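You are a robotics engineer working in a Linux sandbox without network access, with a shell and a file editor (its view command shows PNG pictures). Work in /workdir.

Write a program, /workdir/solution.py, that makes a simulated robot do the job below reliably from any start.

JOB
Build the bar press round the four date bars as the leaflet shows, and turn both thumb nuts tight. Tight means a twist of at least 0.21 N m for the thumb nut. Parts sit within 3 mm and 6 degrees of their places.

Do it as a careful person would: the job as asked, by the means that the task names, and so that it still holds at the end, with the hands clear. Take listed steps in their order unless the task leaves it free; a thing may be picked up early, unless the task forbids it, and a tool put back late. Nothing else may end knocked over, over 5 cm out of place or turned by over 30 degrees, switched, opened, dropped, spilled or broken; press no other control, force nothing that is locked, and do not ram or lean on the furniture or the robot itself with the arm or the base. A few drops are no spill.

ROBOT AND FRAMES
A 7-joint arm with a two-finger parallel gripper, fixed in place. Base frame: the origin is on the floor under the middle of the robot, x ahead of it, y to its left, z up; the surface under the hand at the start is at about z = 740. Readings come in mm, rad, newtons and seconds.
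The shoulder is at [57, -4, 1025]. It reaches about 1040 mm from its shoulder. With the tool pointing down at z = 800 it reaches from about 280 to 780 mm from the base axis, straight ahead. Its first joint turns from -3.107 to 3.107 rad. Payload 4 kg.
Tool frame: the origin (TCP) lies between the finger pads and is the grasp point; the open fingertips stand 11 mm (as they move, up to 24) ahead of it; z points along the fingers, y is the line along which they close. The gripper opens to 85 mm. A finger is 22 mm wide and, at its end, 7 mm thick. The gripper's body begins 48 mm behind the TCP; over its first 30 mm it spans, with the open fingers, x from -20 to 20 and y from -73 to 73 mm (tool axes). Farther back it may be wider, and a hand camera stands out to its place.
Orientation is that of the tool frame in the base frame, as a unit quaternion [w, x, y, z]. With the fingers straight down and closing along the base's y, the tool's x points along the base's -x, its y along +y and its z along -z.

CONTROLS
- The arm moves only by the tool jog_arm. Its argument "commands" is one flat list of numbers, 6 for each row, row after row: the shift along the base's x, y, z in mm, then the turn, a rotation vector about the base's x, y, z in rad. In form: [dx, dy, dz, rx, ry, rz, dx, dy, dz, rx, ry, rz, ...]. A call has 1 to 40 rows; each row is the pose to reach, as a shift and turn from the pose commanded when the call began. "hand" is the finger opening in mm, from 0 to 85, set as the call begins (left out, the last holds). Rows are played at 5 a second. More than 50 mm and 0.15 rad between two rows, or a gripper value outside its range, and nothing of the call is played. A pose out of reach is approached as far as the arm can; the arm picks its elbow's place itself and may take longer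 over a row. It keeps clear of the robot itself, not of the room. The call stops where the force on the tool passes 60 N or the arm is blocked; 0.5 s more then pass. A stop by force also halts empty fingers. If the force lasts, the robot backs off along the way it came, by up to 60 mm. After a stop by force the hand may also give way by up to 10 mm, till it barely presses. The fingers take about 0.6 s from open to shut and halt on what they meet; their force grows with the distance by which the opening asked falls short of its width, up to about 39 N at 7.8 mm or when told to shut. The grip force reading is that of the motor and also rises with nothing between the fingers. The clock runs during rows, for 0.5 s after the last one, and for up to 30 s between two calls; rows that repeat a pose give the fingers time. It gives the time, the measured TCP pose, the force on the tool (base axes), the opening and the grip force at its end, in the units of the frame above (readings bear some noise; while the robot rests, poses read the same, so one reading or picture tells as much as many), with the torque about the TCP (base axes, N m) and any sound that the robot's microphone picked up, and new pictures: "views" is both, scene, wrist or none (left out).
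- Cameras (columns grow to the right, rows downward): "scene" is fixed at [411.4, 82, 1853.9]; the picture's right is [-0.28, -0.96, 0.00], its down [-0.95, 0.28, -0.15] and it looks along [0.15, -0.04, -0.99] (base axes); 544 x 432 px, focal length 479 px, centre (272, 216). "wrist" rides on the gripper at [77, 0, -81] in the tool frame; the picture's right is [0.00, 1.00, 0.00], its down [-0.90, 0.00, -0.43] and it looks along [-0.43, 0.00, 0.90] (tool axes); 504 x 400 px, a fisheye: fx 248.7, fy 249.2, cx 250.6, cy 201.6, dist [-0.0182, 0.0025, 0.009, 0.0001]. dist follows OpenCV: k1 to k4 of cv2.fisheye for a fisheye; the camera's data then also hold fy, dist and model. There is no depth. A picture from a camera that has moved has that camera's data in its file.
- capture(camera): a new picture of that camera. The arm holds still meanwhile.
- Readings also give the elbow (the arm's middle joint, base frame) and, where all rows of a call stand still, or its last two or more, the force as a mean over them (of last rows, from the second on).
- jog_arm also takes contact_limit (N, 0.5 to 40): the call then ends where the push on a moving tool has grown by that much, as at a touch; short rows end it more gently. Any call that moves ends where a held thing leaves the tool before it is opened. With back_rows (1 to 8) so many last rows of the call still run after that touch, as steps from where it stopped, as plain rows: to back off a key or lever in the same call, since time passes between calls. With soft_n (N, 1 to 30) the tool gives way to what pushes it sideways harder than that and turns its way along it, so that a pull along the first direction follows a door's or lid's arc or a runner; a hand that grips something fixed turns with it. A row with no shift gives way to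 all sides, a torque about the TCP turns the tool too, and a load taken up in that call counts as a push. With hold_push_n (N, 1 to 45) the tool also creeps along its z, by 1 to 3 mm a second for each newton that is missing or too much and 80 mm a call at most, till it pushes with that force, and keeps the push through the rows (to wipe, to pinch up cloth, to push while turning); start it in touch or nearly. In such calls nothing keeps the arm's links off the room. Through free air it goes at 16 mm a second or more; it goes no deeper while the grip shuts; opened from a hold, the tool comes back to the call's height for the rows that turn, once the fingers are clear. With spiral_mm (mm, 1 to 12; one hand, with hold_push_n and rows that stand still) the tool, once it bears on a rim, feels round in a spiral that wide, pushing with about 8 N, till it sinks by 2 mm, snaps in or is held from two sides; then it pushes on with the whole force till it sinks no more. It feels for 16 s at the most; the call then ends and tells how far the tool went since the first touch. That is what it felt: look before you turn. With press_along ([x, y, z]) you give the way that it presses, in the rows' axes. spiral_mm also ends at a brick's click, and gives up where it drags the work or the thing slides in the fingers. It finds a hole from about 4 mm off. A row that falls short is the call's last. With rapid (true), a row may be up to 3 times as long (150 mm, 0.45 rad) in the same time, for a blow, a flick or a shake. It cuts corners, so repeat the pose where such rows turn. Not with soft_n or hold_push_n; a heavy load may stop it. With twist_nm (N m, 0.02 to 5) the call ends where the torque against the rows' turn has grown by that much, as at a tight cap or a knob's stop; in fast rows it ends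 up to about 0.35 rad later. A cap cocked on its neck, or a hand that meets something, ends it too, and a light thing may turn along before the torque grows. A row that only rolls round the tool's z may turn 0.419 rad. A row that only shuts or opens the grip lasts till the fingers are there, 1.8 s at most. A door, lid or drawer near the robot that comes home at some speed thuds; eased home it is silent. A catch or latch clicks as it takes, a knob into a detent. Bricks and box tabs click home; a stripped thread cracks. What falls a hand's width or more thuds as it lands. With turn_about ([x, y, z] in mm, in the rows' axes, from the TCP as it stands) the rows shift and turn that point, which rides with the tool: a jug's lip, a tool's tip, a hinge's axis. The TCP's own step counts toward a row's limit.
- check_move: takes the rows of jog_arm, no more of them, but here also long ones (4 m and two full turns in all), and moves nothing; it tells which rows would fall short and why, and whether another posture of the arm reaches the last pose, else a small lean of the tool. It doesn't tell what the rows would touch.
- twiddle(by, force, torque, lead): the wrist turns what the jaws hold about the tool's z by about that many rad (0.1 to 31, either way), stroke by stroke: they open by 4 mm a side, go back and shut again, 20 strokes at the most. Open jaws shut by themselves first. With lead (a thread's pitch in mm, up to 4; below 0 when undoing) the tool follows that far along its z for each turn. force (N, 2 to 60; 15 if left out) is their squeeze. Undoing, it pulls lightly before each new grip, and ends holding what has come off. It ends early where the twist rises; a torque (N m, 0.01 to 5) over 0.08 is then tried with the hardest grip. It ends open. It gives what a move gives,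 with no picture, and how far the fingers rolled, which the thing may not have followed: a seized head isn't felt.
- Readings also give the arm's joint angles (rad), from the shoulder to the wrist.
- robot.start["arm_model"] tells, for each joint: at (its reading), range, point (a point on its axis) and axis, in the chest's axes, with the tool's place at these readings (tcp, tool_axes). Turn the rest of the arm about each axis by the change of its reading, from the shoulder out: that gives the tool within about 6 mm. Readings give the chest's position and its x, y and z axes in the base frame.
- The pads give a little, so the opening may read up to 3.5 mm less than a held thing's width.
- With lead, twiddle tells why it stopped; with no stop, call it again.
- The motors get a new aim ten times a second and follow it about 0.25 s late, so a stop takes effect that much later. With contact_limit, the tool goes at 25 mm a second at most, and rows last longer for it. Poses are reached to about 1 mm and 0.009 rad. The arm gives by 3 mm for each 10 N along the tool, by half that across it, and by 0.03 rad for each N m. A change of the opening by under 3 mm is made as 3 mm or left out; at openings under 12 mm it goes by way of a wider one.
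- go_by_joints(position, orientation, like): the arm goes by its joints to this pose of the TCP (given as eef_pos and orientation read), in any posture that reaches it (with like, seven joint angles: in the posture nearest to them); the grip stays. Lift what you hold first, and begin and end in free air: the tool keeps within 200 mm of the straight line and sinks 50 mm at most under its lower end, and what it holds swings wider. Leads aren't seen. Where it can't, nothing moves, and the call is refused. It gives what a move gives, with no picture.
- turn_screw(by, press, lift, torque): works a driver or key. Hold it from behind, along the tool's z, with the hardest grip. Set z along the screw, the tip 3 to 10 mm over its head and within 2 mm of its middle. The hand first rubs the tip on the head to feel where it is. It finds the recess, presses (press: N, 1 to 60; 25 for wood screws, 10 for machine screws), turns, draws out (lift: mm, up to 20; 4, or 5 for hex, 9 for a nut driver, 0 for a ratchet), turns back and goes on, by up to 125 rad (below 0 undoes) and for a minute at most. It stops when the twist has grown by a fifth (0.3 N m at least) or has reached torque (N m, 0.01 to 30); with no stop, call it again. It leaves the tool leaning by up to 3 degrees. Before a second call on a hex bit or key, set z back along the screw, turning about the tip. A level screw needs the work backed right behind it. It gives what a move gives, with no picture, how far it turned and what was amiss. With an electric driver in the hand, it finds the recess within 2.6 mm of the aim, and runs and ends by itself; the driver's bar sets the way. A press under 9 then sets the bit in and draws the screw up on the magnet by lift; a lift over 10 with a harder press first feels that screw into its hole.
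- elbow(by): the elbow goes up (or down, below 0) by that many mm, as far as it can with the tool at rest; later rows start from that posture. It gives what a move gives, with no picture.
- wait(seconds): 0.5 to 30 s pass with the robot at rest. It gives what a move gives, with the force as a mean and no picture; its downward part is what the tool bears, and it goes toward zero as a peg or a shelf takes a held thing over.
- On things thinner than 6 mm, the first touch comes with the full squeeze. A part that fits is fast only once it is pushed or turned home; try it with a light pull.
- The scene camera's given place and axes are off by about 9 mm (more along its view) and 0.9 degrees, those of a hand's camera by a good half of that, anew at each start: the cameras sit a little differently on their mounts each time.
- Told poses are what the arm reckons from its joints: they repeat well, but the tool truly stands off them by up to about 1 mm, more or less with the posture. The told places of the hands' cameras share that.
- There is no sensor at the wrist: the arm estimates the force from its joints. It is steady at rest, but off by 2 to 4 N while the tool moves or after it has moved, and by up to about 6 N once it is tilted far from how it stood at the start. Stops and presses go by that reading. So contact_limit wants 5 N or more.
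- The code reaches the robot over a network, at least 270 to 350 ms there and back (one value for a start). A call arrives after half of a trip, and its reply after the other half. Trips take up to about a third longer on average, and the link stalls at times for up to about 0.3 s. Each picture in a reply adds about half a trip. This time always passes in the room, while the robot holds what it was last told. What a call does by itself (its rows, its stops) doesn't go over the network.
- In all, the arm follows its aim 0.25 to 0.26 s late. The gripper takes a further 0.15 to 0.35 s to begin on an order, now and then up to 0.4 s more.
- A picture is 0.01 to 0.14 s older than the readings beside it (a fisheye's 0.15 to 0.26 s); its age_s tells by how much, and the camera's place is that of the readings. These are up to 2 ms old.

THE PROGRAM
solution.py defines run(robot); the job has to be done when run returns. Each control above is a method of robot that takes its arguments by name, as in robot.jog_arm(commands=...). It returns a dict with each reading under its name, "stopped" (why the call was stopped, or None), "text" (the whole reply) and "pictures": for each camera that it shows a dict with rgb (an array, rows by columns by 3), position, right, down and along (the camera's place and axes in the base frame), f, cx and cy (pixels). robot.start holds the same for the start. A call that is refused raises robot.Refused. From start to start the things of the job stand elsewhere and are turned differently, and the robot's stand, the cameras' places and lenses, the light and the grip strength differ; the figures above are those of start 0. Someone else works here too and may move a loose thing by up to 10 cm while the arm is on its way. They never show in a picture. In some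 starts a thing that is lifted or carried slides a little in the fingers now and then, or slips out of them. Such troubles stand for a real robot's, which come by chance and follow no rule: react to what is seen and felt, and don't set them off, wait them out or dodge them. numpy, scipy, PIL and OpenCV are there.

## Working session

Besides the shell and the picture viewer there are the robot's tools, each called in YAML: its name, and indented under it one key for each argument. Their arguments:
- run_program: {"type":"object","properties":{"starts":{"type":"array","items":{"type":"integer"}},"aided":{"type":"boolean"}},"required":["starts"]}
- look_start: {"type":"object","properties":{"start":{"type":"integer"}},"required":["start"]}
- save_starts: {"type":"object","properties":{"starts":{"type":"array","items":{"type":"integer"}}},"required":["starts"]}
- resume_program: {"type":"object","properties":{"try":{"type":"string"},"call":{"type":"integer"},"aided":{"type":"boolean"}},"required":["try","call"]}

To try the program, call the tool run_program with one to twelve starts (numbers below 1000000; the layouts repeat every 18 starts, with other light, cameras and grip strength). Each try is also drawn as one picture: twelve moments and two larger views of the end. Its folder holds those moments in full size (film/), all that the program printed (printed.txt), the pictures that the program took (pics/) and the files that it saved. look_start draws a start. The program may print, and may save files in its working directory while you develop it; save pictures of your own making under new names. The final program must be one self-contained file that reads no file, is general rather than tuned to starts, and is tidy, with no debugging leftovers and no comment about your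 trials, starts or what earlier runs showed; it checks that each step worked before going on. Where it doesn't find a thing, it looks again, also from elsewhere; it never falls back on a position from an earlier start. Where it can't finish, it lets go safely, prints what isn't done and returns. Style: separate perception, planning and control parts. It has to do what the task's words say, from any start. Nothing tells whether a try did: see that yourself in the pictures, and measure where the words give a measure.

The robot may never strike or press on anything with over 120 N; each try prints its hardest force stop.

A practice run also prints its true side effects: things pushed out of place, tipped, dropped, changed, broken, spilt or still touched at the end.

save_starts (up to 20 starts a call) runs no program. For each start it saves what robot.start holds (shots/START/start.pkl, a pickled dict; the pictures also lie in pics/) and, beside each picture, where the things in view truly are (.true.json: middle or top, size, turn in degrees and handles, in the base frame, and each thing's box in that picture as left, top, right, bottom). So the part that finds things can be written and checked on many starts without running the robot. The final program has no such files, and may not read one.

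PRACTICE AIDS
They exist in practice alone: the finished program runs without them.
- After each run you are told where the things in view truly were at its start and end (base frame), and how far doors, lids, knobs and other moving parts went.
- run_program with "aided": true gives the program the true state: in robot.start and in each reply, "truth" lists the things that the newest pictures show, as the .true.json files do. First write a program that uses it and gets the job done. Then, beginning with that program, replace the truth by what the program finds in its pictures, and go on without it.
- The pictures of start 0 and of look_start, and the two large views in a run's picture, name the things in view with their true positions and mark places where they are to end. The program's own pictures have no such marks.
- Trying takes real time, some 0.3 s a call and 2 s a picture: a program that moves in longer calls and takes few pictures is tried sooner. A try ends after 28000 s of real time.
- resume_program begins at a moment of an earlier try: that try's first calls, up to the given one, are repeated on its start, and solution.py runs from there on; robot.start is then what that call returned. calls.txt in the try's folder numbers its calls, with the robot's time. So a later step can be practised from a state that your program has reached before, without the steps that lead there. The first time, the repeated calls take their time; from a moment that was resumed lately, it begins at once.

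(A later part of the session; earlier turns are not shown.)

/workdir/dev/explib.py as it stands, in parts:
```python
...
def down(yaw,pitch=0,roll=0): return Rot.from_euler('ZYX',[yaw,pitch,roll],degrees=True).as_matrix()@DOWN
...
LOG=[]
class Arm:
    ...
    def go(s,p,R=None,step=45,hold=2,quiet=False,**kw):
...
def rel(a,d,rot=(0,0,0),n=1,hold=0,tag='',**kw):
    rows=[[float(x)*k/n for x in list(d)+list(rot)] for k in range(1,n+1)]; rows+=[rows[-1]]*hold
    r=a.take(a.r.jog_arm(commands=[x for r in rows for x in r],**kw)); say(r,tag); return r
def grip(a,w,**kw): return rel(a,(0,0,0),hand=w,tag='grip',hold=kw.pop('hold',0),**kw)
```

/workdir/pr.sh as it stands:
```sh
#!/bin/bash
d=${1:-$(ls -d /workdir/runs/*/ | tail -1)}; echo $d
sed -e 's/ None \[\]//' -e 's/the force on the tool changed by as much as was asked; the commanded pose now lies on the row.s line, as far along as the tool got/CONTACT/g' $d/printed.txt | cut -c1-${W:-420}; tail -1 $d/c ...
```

View /workdir/tmp/m0.png

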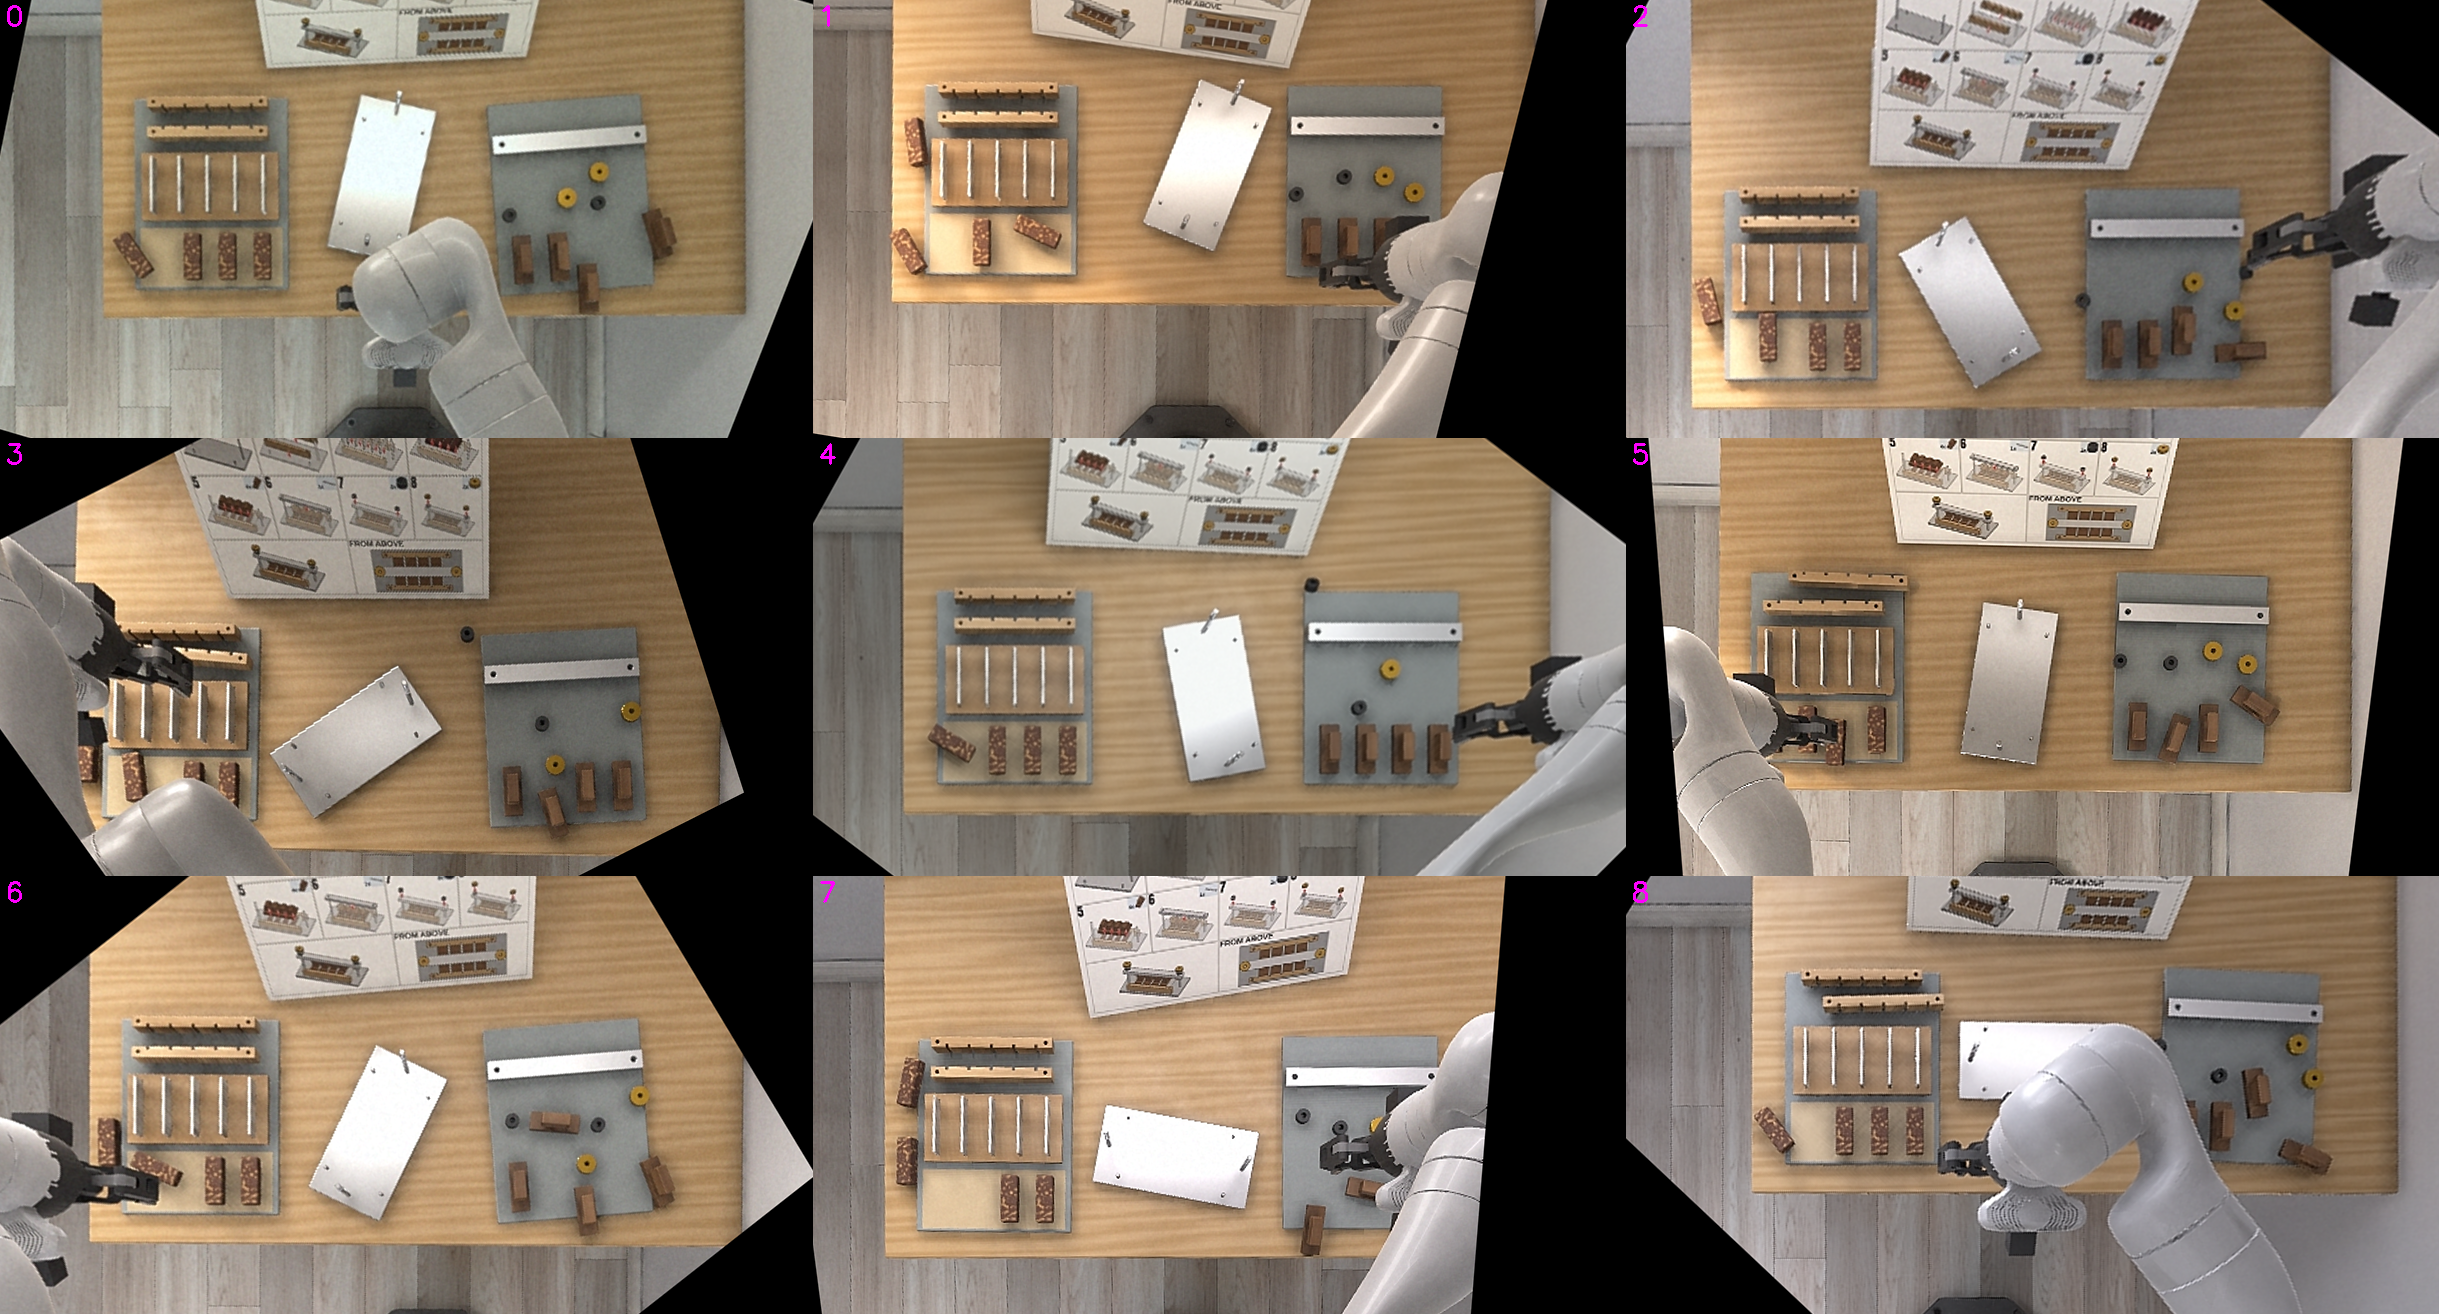

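View /workdir/tmp/m1.png

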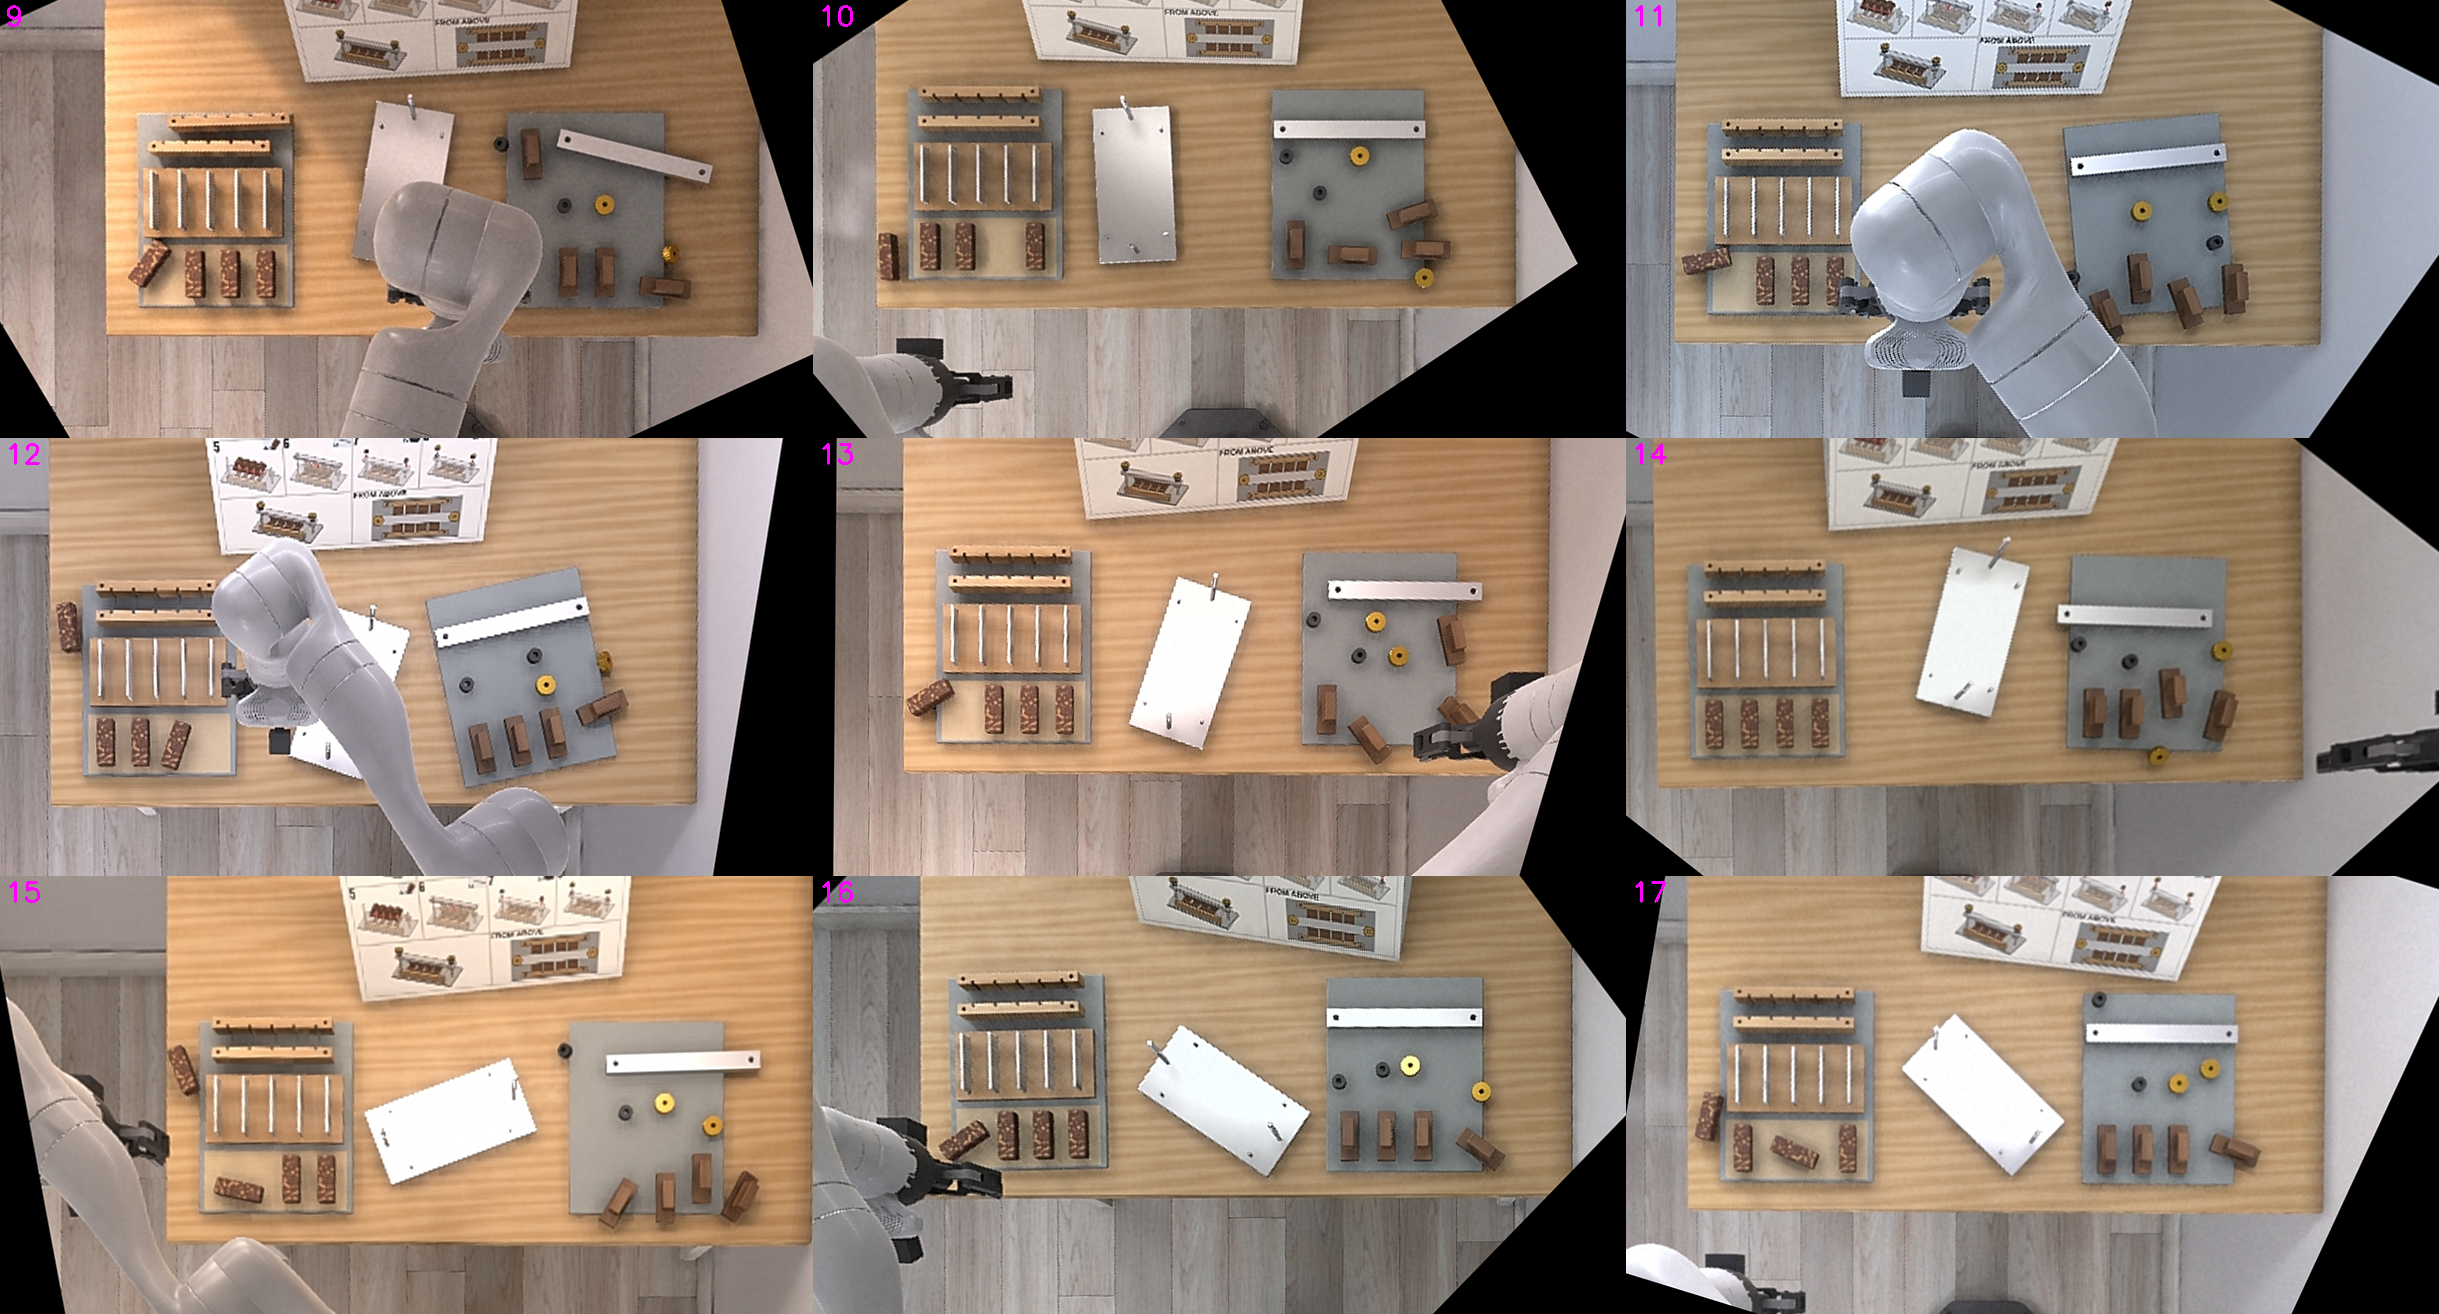

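```bash
cd /workdir; sed -n '120,186p' runs/007_start3/calls.txt | cut -c1-200; W=260 ./pr.sh runs/007_start3 | tail -62
```

```text
120 187.3 s jog_arm
121 190.2 s jog_arm
122 191.8 s jog_arm
123 193.7 s jog_arm
124 195.6 s jog_arm
125 197.6 s jog_arm
126 200.7 s jog_arm
127 202.3 s jog_arm
128 205.4 s jog_arm
129 222.9 s jog_arm
130 225.0 s jog_arm
131 227.1 s jog_arm
132 229.9 s jog_arm
133 231.6 s jog_arm
134 233.4 s jog_arm
135 235.3 s jog_arm
136 237.3 s jog_arm
137 240.2 s jog_arm
138 241.9 s jog_arm
139 245.1 s jog_arm
140 246.7 s jog_arm
141 248.8 s jog_arm
142 251.4 s jog_arm
143 253.1 s jog_arm
144 254.9 s jog_arm
145 257.0 s jog_arm
146 259.1 s jog_arm
147 261.5 s jog_arm
148 263.2 s jog_arm
149 266.3 s jog_arm
150 268.0 s jog_arm
151 270.0 s jog_arm
152 272.5 s jog_arm
153 274.2 s jog_arm
154 276.0 s jog_arm
155 278.1 s jog_arm
156 280.1 s jog_arm
157 282.8 s jog_arm
158 284.5 s jog_arm
159 286.3 s jog_arm
160 303.7 s jog_arm
161 305.8 s jog_arm
162 307.6 s jog_arm
163 310.3 s jog_arm
164 312.0 s jog_arm
165 313.8 s jog_arm
166 315.8 s jog_arm
167 317.9 s jog_arm
168 320.1 s jog_arm
169 321.8 s jog_arm
170 323.4 s jog_arm
171 340.9 s jog_arm
172 343.1 s jog_arm
173 344.9 s jog_arm
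174 347.5 s jog_arm
175 349.4 s jog_arm
176 351.3 s jog_arm
177 352.7 s jog_arm
178 354.2 s jog_arm
179 356.0 s jog_arm
180 358.7 s jog_arm
181 360.4 s jog_arm
182 362.9 s jog_arm
183 363.9 s jog_arm
184 365.8 s jog_arm
185 367.8 s jog_arm
wall 0 2 0 147.3 [432.7, 60.0, 789.4] [-7.2 -0.8] 125.59 F [-1.5, -0.3, -0.6] T [-0.35, 0.07, -0.12] gap 15.9 41.6 stopped in row 6: CONTACT ["stopped in row 6: CONTACT"]
go [432.1  59.9 802. ] err [-0.27 -0.81  0.3 ] [-0.  -4.5 -3.3] None [0.586, 0.602, 0.604, 2.091, -0.593, 0.616, -0.504] [0.2, -3.4, -1.6] 15.9 42.2
wall 0 0 1 152.7 [431.7, 60.3, 785.6] [-4.5 -8.9] 126.41 F [0.8, -2.4, -0.2] T [-0.25, 0.23, -0.48] gap 15.9 41.5 stopped in row 6: CONTACT ["stopped in row 6: CONTACT"]
go [432.1  59.9 802. ] err [ 0.43  0.19 -0.2 ] [ 2.7  5.3 -0.2] None [0.585, 0.607, 0.606, 2.08, -0.59, 0.632, -0.52] [0.1, 0.7, -1.1] 15.9 41.8
wall 0 0 0 158.0 [432.5, 59.6, 785.8] [0.9 1.8] 125.49 F [0.3, 0.2, -1.2] T [-0.13, -0.07, -0.14] gap 15.9 42.0 stopped in row 6: CONTACT ["stopped in row 6: CONTACT"]
grip 159.7 [432.3, 59.6, 785.9] [0.9 1.8] 125.59 F [0.2, 0.22, -1.19] T [-0.08, -0.02, -0.16] gap 30.0 0.2
    [('grooved wall', [598.0, 350.0, 762.0], -94.0, 0, [190.0, 16.0, 28.0]), ('grooved wall', [432.0, 59.0, 765.0], -54.0, 0, [190.0, 16.0, 28.0])]
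go [598.4 350.8 783. ] err [ 0.4 -0.1 -0.6] [-1.5 -1.4 -1.7] None [0.607, 1.042, 0.079, 1.007, -0.073, 1.094, 0.962] [-0.6, 0.3, -0.6] 33.9 0.1
grip 172.1 [598.5, 350.8, 782.9] [-1.5 -1.4] -93.73 F [-0.28, 0.18, -0.62] T [0.01, -0.11, -0.15] gap 15.9 41.2
go [510.1 115.8 802. ] err [-0.73 -0.79 -0.5 ] [-0.9 -1.8 -2. ] None [0.634, 0.735, 0.595, 1.791, -0.559, 0.789, -0.705] [-0.1, 1.4, -0.2] 15.9 41.7
wall2 183.6 [510.2, 115.2, 785.6] [-0.9 -1.8] 125.49 F [0.1, 2.2, -1.6] T [-0.3, 0.3, -0.24] gap 15.9 41.4 stopped in row 6: CONTACT ["stopped in row 6: CONTACT"]
grip 185.3 [510.3, 115.3, 785.6] [-0.9 -1.8] 125.59 F [0.06, 2.06, -1.15] T [-0.29, 0.28, -0.23] gap 30.0 0.1
    [('grooved wall', [510.0, 115.0, 765.0], 125.0, 0, [190.0, 16.0, 28.0]), ('grooved wall', [432.0, 59.0, 765.0], -54.0, 0, [190.0, 16.0, 28.0])]
go [508.4 458.7 790. ] err [-0.5 -0.6  0. ] [-2. -6.  4.] None [0.958, 1.042, 0.387, 1.028, -0.365, 1.129, -0.59] [0.2, 1.7, -0.1] 20.1 0.0
grip 195.6 [507.9, 458.1, 790.3] [-2. -6.] -179.77 F [0.11, 1.76, -0.02] T [-0.33, 0.04, -0.13] gap 3.9 37.8
go [471.1  87.8 826. ] err [ 0.2   0.45 -0.1 ] [ 1.3  2.5 -1.2] None [0.389, 0.567, 0.258, 1.911, -0.218, 0.691, 0.62] [0.1, 1.3, 0.2] 3.9 37.8
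plate (0, 0) 205.4 [471.1, 87.5, 796.9] [1.9 0.6] -144.47 F [0.1, -0.2, 0.0] T [0.07, 0.09, -0.29] gap 3.9 38.0 stopped in row 10: CONTACT ["stopped in row 10: CONTACT"]
spiral 222.9 [471.3, 86.3, 796.5] [24.8  7.8] -145.31 F [-1.4, 2.1, 7.16] T [-0.15, -0.05, 0.07] gap 3.9 38.0 None ['the tool went since the first touch: [-0.4, -1.4, -0.4]']
grip 225.0 [471.1, 86.4, 796.5] [24.8  7.8] -145.31 F [-0.65, 0.42, -0.94] T [-0.21, -0.03, -0.13] gap 15.9 0.0
    [('parting plate', [470.0, 87.0, 767.0], -55.0, 0, [4.0, 88.0, 32.0]), ('parting plate', [508.0, 414.0, 764.0], -90.0, 0, [4.0, 88.0, 32.0]), ('parting plate', [508.0, 370.0, 764.0], -90.0, 0, [4.0, 88.0, 32.0]), ('parting plate', [508.0, 326.0, 764.0], -9
go [508.4 414.7 790. ] err [0.3 0.3 0.5] [ 8. -0.  0.] None [0.901, 0.969, 0.335, 1.185, -0.326, 1.035, -0.536] [-1.0, 0.3, -0.9] 20.1 0.1
grip 235.3 [508.8, 414.9, 790.8] [6. 0.] 180.0 F [-0.95, 0.15, -0.85] T [-0.02, -0.17, -0.31] gap 3.9 37.7
go [492.1  58.6 826. ] err [ 0.34  0.62 -0.3 ] [0.  0.  0.7] None [0.284, 0.59, 0.22, 1.859, -0.187, 0.712, 0.665] [0.6, 1.6, -0.9] 3.9 37.8
plate (1, 0) 245.1 [492.5, 58.9, 793.7] [0. 0.] -144.36 F [0.0, 1.2, 1.5] T [-0.32, 0.19, -0.08] gap 3.9 38.3 stopped in row 10: CONTACT ["stopped in row 10: CONTACT"]
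grip 246.7 [492.5, 58.9, 793.7] [0. 0.] -144.36 F [0.05, 1.3, 1.37] T [-0.34, 0.19, -0.11] gap 15.9 0.0
    [('parting plate', [470.0, 87.0, 767.0], -55.0, 0, [4.0, 88.0, 32.0]), ('parting plate', [491.0, 58.0, 767.0], -54.0, 0, [4.0, 88.0, 32.0]), ('parting plate', [508.0, 370.0, 764.0], -90.0, 0, [4.0, 88.0, 32.0]), ('parting plate', [508.0, 326.0, 764.0], -90
go [508.4 370.7 790. ] err [-0.2 -0.1 -0.2] [ 6. -4. -2.] None [0.866, 0.909, 0.339, 1.33, -0.332, 0.951, -0.457] [0.4, 1.8, -2.1] 20.1 0.0
grip 257.0 [508.3, 370.7, 790.1] [-2. -8.] -180.0 F [0.19, 0.98, -0.92] T [-0.1, 0.08, -0.13] gap 3.9 37.8
go [451.5 116.9 826. ] err [ 0.16  0.11 -0.5 ] [ 0.6 -1.9 -5.7] None [0.435, 0.545, 0.208, 1.953, -0.175, 0.66, 0.497] [0.7, 1.4, -1.4] 3.9 38.1
plate (0, 1) 266.3 [451.9, 117.2, 793.2] [ 0.6 -1.9] -144.72 F [-0.1, 1.0, 1.2] T [-0.02, 0.14, -0.11] gap 3.9 37.8 stopped in row 10: CONTACT ["stopped in row 10: CONTACT"]
grip 268.0 [451.9, 117.2, 793.2] [ 0.6 -1.9] -144.72 F [0.09, 1.12, 0.47] T [-0.03, 0.16, -0.13] gap 15.9 0.0
    [('parting plate', [470.0, 87.0, 767.0], -55.0, 0, [4.0, 88.0, 32.0]), ('parting plate', [491.0, 58.0, 767.0], -55.0, 0, [4.0, 88.0, 32.0]), ('parting plate', [451.0, 117.0, 767.0], -55.0, 0, [4.0, 88.0, 32.0]), ('parting plate', [508.0, 326.0, 764.0], -90
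go [534.4 326.7 790. ] err [ 0.5  0.2 -0.1] [-2. -6.  6.] None [0.77, 0.897, 0.314, 1.347, -0.298, 0.941, -0.386] [-0.5, 1.6, 0.2] 20.1 0.1
grip 278.1 [534.9, 326.8, 790.2] [-2. -6.] -179.66 F [-0.54, 1.57, 0.27] T [-0.49, 0.03, 0.09] gap 3.9 37.3
go [490.7  15.8 826. ] err [ 0.49  0.7  -0.2 ] [ 0.   0.  -1.2] None [0.176, 0.581, 0.204, 1.873, -0.173, 0.703, 0.747] [-0.2, 1.1, -0.5] 3.9 38.1
plate (0, 0) 286.3 [491.6, 16.5, 821.3] [0. 0.] -144.47 F [-0.8, 0.7, 0.2] T [-0.27, 0.0, 0.03] gap 3.9 38.4 stopped in row 4: CONTACT ["stopped in row 4: CONTACT"]
spiral 303.7 [492.3, 12.4, 821.1] [ -5.3 -10. ] -145.56 F [-0.57, 0.92, 7.29] T [-0.24, 0.07, -0.18] gap 3.9 37.9 None ['the tool went since the first touch: [0.3, -3.9, 0.1]']
grip 305.8 [492.2, 12.5, 821.3] [ -5.3 -10. ] -145.56 F [0.28, 0.47, -0.15] T [-0.03, 0.15, -0.21] gap 15.9 0.2
    [('parting plate', [471.0, 87.0, 767.0], -55.0, 0, [4.0, 88.0, 32.0]), ('parting plate', [491.0, 58.0, 767.0], -55.0, 0, [4.0, 88.0, 32.0]), ('parting plate', [451.0, 116.0, 767.0], -54.0, 0, [4.0, 88.0, 32.0]), ('parting plate', [470.0, -3.0, 795.0], -56.
go [534.4 282.7 790. ] err [-0.4 -0.5 -0.2] [4. 2. 4.] None [0.686, 0.85, 0.274, 1.452, -0.272, 0.876, -0.323] [-0.6, 0.9, -0.1] 20.1 0.0
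grip 315.8 [534.0, 282.3, 790.0] [4. 0.] -179.77 F [-0.52, 0.92, -0.02] T [-0.25, 0.02, -0.04] gap 3.9 37.9
go [409.2 129.6 826. ] err [-0.01 -0.53  0.6 ] [1.3 2.5 0.7] None [0.463, 0.487, 0.152, 2.065, -0.127, 0.6, 0.398] [-0.6, 0.1, -0.7] 3.9 38.3
plate (0, 0) 323.4 [409.7, 129.4, 820.6] [1.3 2.5] -144.36 F [-0.9, 0.2, -0.7] T [-0.22, 0.11, -0.14] gap 3.9 37.7 stopped in row 3: CONTACT ["stopped in row 3: CONTACT"]
spiral 340.9 [409.4, 126.2, 821.0] [-2.1 -6.9] -145.7 F [-0.21, 0.61, 7.55] T [-0.4, -0.04, -0.14] gap 3.9 37.5 None ['the tool went since the first touch: [-0.4, -3.4, 0.1]']
grip 343.1 [409.5, 126.4, 821.0] [-2.1 -6.9] -145.7 F [-0.54, -0.36, -0.27] T [-0.12, 0.0, -0.27] gap 15.9 0.1
    [('parting plate', [471.0, 87.0, 767.0], -55.0, 0, [4.0, 88.0, 32.0]), ('parting plate', [491.0, 58.0, 767.0], -55.0, 0, [4.0, 88.0, 32.0]), ('parting plate', [451.0, 116.0, 767.0], -54.0, 0, [4.0, 88.0, 32.0]), ('parting plate', [472.0, -2.0, 795.0], -56.
go [409.5 126.4 900. ] err [-2.3 -0.7 -3.8] [-0.1  0.  17.1] None [0.469, 0.335, 0.155, 1.997, -0.065, 0.808, 0.339] [-0.3, 0.1, -1.0] 15.9 0.0
go [395.5 287.  900. ] err [ 0.   0.  -0.1] [-2.  6. -2.] None [0.871, 0.476, 0.241, 1.751, -0.14, 0.935, -0.574] [0.4, 0.3, -1.3] 44.7 0.0
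go [395.5 287.  784. ] err [-0.1 -0.4 -0.2] [0. 0. 2.] None [0.841, 0.679, 0.204, 1.871, -0.223, 0.613, -0.497] [1.1, 1.0, -2.1] 44.7 0.1
grip 351.3 [395.5, 286.7, 784.0] [2. 0.] -179.89 F [1.11, 1.0, -2.16] T [-0.44, 0.26, 0.02] gap 30.0 0.1
grip 352.7 [395.5, 286.6, 784.0] [2. 0.] -179.89 F [1.1, 0.91, -2.25] T [-0.44, 0.26, 0.02] gap 26.7 0.1
grip 354.2 [395.5, 286.7, 784.2] [2. 0.] -179.89 F [1.09, 0.89, -2.19] T [-0.43, 0.27, 0.02] gap 25.5 4.8
go [395.5 287.  900. ] err [0.1 0.3 0. ] [ 2. -2. -0.] None [0.883, 0.471, 0.255, 1.759, -0.147, 0.923, -0.564] [0.0, 1.3, -1.4] 25.5 5.5
go [481.3  73.6 900. ] err [ 0.01 -0.52 -0.7 ] [ 3.1 -3.2 -1.2] None [0.262, 0.443, 0.131, 1.803, -0.073, 0.897, 0.522] [0.3, 0.6, -0.9] 25.5 5.8
go [481.3  73.6 825. ] err [-0.09 -0.22  0.7 ] [-1.2  3.8  7. ] None [0.264, 0.574, 0.133, 1.881, -0.11, 0.696, 0.562] [0.1, 0.5, 0.3] 25.5 5.9
bar 362.9 [481.6, 73.5, 806.9] [-1.2  3.8] -144.0 F [-1.2, 0.1, 0.1] T [-0.09, -0.03, -0.03] gap 25.5 5.3 stopped in row 6: CONTACT ["stopped in row 6: CONTACT"]
 363.9 [481.6, 73.5, 807.5] [-1.2  3.8] -144.0 F [-0.6, 0.4, -0.2] T [-0.17, -0.02, -0.03] gap 25.5 5.3
grip 365.8 [481.7, 73.6, 807.7] [-1.2  3.8] -144.0 F [-0.64, 0.41, 0.09] T [-0.17, -0.04, -0.03] gap 34.5 0.1
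    [('date bar', [406.0, 436.0, 758.0], 97.0, 0, [27.0, 75.0, 20.0]), ('date bar', [437.0, 517.0, 750.0], 89.0, 0, [27.0, 75.0, 20.0]), ('date bar', [395.0, 342.0, 758.0], -90.0, 0, [27.0, 75.0, 20.0]), ('date bar', [481.0, 73.0, 761.0], -54.0, 0, [27.0, 75.0
go [481.7  73.6 900. ] err [-0.4 -0.4  0.4] [0. 0. 0.] None [0.272, 0.445, 0.141, 1.796, -0.075, 0.909, 0.531] [-1.2, -0.5, -1.9] 34.5 0.1
    [('date bar', [406.0, 436.0, 758.0], 97.0, 0, [27.0, 75.0, 20.0]), ('date bar', [437.0, 517.0, 750.0], 89.0, 0, [27.0, 75.0, 20.0]), ('date bar', [395.0, 342.0, 758.0], -90.0, 0, [27.0, 75.0, 20.0]), ('date bar', [481.0, 73.0, 761.0], -54.0, 0, [27.0, 75.0
185 367.8 s jog_arm
```

```bash
cd /workdir; cat > dev/e4.py <<'E'
TH=-54.4; c,s=np.cos(np.radians(TH)),np.sin(np.radians(TH))
def B(x,y,z): return np.array([471.1+c*x-s*y,87.85+s*x+c*y,z])
def show(a,name):
    print('   ',[(t['centre'],t['yaw'],t['tilt']) for t in a.last['truth'] if name in t['name']])
def pick(a,p,yaw,w,shut=0):
    a.go((a.p[0],a.p[1],910),quiet=True); a.go((p[0],p[1],910),down(yaw),hand=w,quiet=True); a.go((p[0],p[1],p[2]+50),down(yaw),views='wrist',quiet=True); a.go(p,down(yaw))
    grip(a,shut,hold=2,views='wrist'); a.go((p[0],p[1],910),quiet=True)
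def run(robot):
    a=Arm(robot); a.psi=np.radians(215.6)
    for y,x,off in ((326.7,70,22),(282.7,-70,-22)):
        pick(a,(508.4+off,y,790),180,20)
        a.go(B(x,off,910),down(TH-90),quiet=True); a.go(B(x,off,826),down(TH-90),views='wrist')
        r=rel(a,(0,0,-38),n=10,contact_limit=6,tag=f'plate')
        grip(a,14,hold=1,views='wrist'); show(a,'plate')
    for (x,y,z,yaw),cx,off in (((395.5,287,784,180),17.5,0),((395.5,342.5,784,180),-17.5,0),((406.5,436.5,784,187),52.5,0),((437.5,517.5,776,179),-52.5,18)):
        pick(a,(x+off,y,z),yaw,45,23)
        a.go(B(cx,off,910),down(TH-90),quiet=True); a.go(B(cx,off,826),down(TH-90),views='wrist')
        rel(a,(0,0,-25),n=6,contact_limit=6,tag='bar'); rel(a,(0,0,1)); grip(a,31,hold=2,views='wrist'); show(a,'date')
    for (x,y,yaw),cx in (((395,-163.8,184),17.5),((361.5,-230.3,198),-17.5),((402.5,-280.3,184),52.5),((406.5,-338.3,184),-52.5)):
        pick(a,(x,y,790),yaw,36)
        a.go(B(cx,0,910),down(TH-90),quiet=True); a.go(B(cx,0,831),down(TH-90),views='wrist')
        rel(a,(0,0,-25),n=6,contact_limit=6,tag='block'); grip(a,24,hold=2,views='wrist'); show(a,'block')
    pick(a,(585.5,-238,775),93.9,50)
    a.go(B(0,0,910),down(180+TH),views='wrist'); a.go(B(0,0,876),down(180+TH),views='wrist')
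    rel(a,(0,0,-50),n=12,contact_limit=6,tag='beam',views='wrist')
    pickle.dump(LOG,open('log.pkl','wb'))
E
cat dev/explib.py dev/e4.py > solution.py
```

```text
(no output)
```

resume_program:
  try: "runs/007_start3"
  call: 150
  aided: true

```text
start 3: the program ran to its end; ended at 501 s after 113 calls; force stops 0; side effects: press bridge is still touched; picture: runs/008_start3/film.png
truly, at the start (base frame, mm): press base middle [471.0, 87.0, 791.0], turned -54.0 degrees; grooved wall middle [598.0, 350.0, 762.0], turned -94.0 degrees; grooved wall middle [638.0, 370.0, 762.0], turned 90.0 degrees; parting plate middle [508.0, 458.0, 764.0], turned -90.0 degrees; parting plate middle [508.0, 414.0, 764.0], turned -90.0 degrees; parting plate middle [508.0, 370.0, 764.0], turned -90.0 degrees; parting plate middle [508.0, 326.0, 764.0], turned -90.0 degrees; parting plate middle [508.0, 282.0, 764.0], turned -90.0 degrees; date bar middle [406.0, 436.0, 758.0], turned 97.0 degrees; pressing block middle [394.0, -164.0, 765.0], turned -86.0 degrees; date bar middle [437.0, 517.0, 750.0], turned 89.0 degrees; pressing block middle [361.0, -230.0, 765.0], turned 108.0 degrees; date bar middle [395.0, 342.0, 758.0], turned -90.0 degrees; pressing block middle [402.0, -280.0, 765.0], turned -86.0 degrees; date bar middle [395.0, 286.0, 758.0], turned -90.0 degrees; pressing block middle [406.0, -338.0, 765.0], turned -86.0 degrees
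truly, at the end (base frame, mm): press base middle [471.0, 87.0, 791.0], turned -54.0 degrees; grooved wall middle [510.0, 116.0, 765.0], turned 126.0 degrees; grooved wall middle [431.0, 59.0, 765.0], turned -54.0 degrees; parting plate middle [470.0, 87.0, 767.0], turned -54.0 degrees; parting plate middle [493.0, 61.0, 781.0], turned -55.0 degrees; parting plate middle [508.0, 370.0, 764.0], turned -90.0 degrees; parting plate middle [512.0, 30.0, 767.0], turned -54.0 degrees; parting plate middle [430.0, 144.0, 767.0], turned -54.0 degrees; date bar middle [502.0, 44.0, 761.0], turned 126.0 degrees; pressing block middle [482.0, 73.0, 788.0], turned -55.0 degrees; pressing block middle [364.0, -229.0, 765.0], turned 109.0 degrees; date bar middle [460.0, 101.0, 761.0], turned -54.0 degrees; pressing block middle [506.0, 47.0, 792.0], turned -54.0 degrees; pressing block middle [441.0, 130.0, 788.0], turned -54.0 degrees; press bridge middle [471.0, 88.0, 817.0], turned -54.0 degrees; spacer collar middle [647.0, -87.0, 746.0], turned -153.0 degrees
 far along as the tool got ["stopped in row 2: the force on the tool changed by as much as was asked; the commanded pose now lies on the row's line, as far along as the tool got"]
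grip 456.6 [501.7, 45.2, 837.1] [ 3.1 -3.2] -144.36 F [-0.68, 0.13, -0.5] T [-0.04, -0.08, -0.03] gap 23.7 0.1 None []
    [([482.0, 73.0, 788.0], -55.0, 0), ([364.0, -229.0, 765.0], 109.0, 0), ([506.0, 47.0, 792.0], -54.0, 6), ([406.0, -338.0, 765.0], -86.0, 0)]
go [ 406.5 -338.3  790. ] err [ 0.3  0.1 -0.7] [ 0.   0.  -1.8] None [-0.599, 0.738, 0.278, 1.714, -0.281, 0.728, 1.086] [-0.3, 1.5, 0.2] 35.7 0.0
grip 467.0 [407.0, -338.4, 789.7] [ 0.1 -2. ] -176.1 F [-0.45, 1.4, 0.39] T [-0.33, 0.02, -0.03] gap 18.0 41.7 None []
go [440.5 130.5 831. ] err [ 0.26 -0.04  0.  ] [-3.8 -1.2 -1.2] None [0.382, 0.522, 0.073, 1.963, -0.056, 0.656, 0.347] [-1.1, 1.3, -0.3] 18.0 41.7
block 476.6 [440.8, 130.6, 813.0] [-3.8 -1.2] -144.47 F [0.3, 2.3, -1.3] T [-0.64, 0.02, -0.04] gap 18.0 41.8 stopped in row 6: the force on the tool changed by as much as was asked; the commanded pose now lies on the row's line, as far along as the tool got ["stopped in row 6: the force on the tool changed by as much as was asked; the commanded pose now lies on the row's line, as far along as the tool got"]
grip 478.4 [441.0, 130.7, 813.3] [-3.8 -1.2] -144.47 F [0.35, 2.3, -1.07] T [-0.64, 0.02, -0.04] gap 23.7 0.1 None []
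    [([482.0, 73.0, 788.0], -55.0, 0), ([364.0, -229.0, 765.0], 109.0, 0), ([506.0, 47.0, 792.0], -54.0, 6), ([441.0, 130.0, 788.0], -54.0, 0)]
go [ 585.5 -238.   775. ] err [ 0.5 -0.8  0.4] [ 0.2 -5.7 -4.4] None [-0.147, 0.956, 0.543, 1.36, -0.543, 0.969, -0.698] [0.7, 1.0, -0.5] 49.5 0.0
grip 491.0 [585.8, -238.9, 775.7] [ 0.2 -5.7] 93.65 F [0.64, 1.12, -0.14] T [-0.25, 0.3, -0.26] gap 27.9 42.4 None []
go [471.1  87.8 910. ] err [-0.4  -0.35  0.  ] [6.3 3.5 2.5] None [0.571, 0.442, 0.515, 1.817, -0.269, 0.955, -0.887] [1.0, 1.4, -2.7] 27.9 41.7
go [471.1  87.8 876. ] err [ 0.8  -0.75  0.  ] [-2.7 -0.9  2.5] None [0.557, 0.497, 0.492, 1.864, -0.3, 0.855, -0.862] [0.2, 2.1, -2.5] 27.9 41.9
beam 500.8 [472.0, 87.4, 837.9] [-2.7 -0.9] 125.74 F [-0.2, -0.1, -2.8] T [0.06, 0.07, -0.21] gap 27.9 42.2 stopped in row 11: the force on the tool changed by as much as was asked; the commanded pose now lies on the row's line, as far along as the tool got ["stopped in row 11: the force on the tool changed by as much as was asked; the commanded pose now lies on the row's line, as far along as the tool got"]
```

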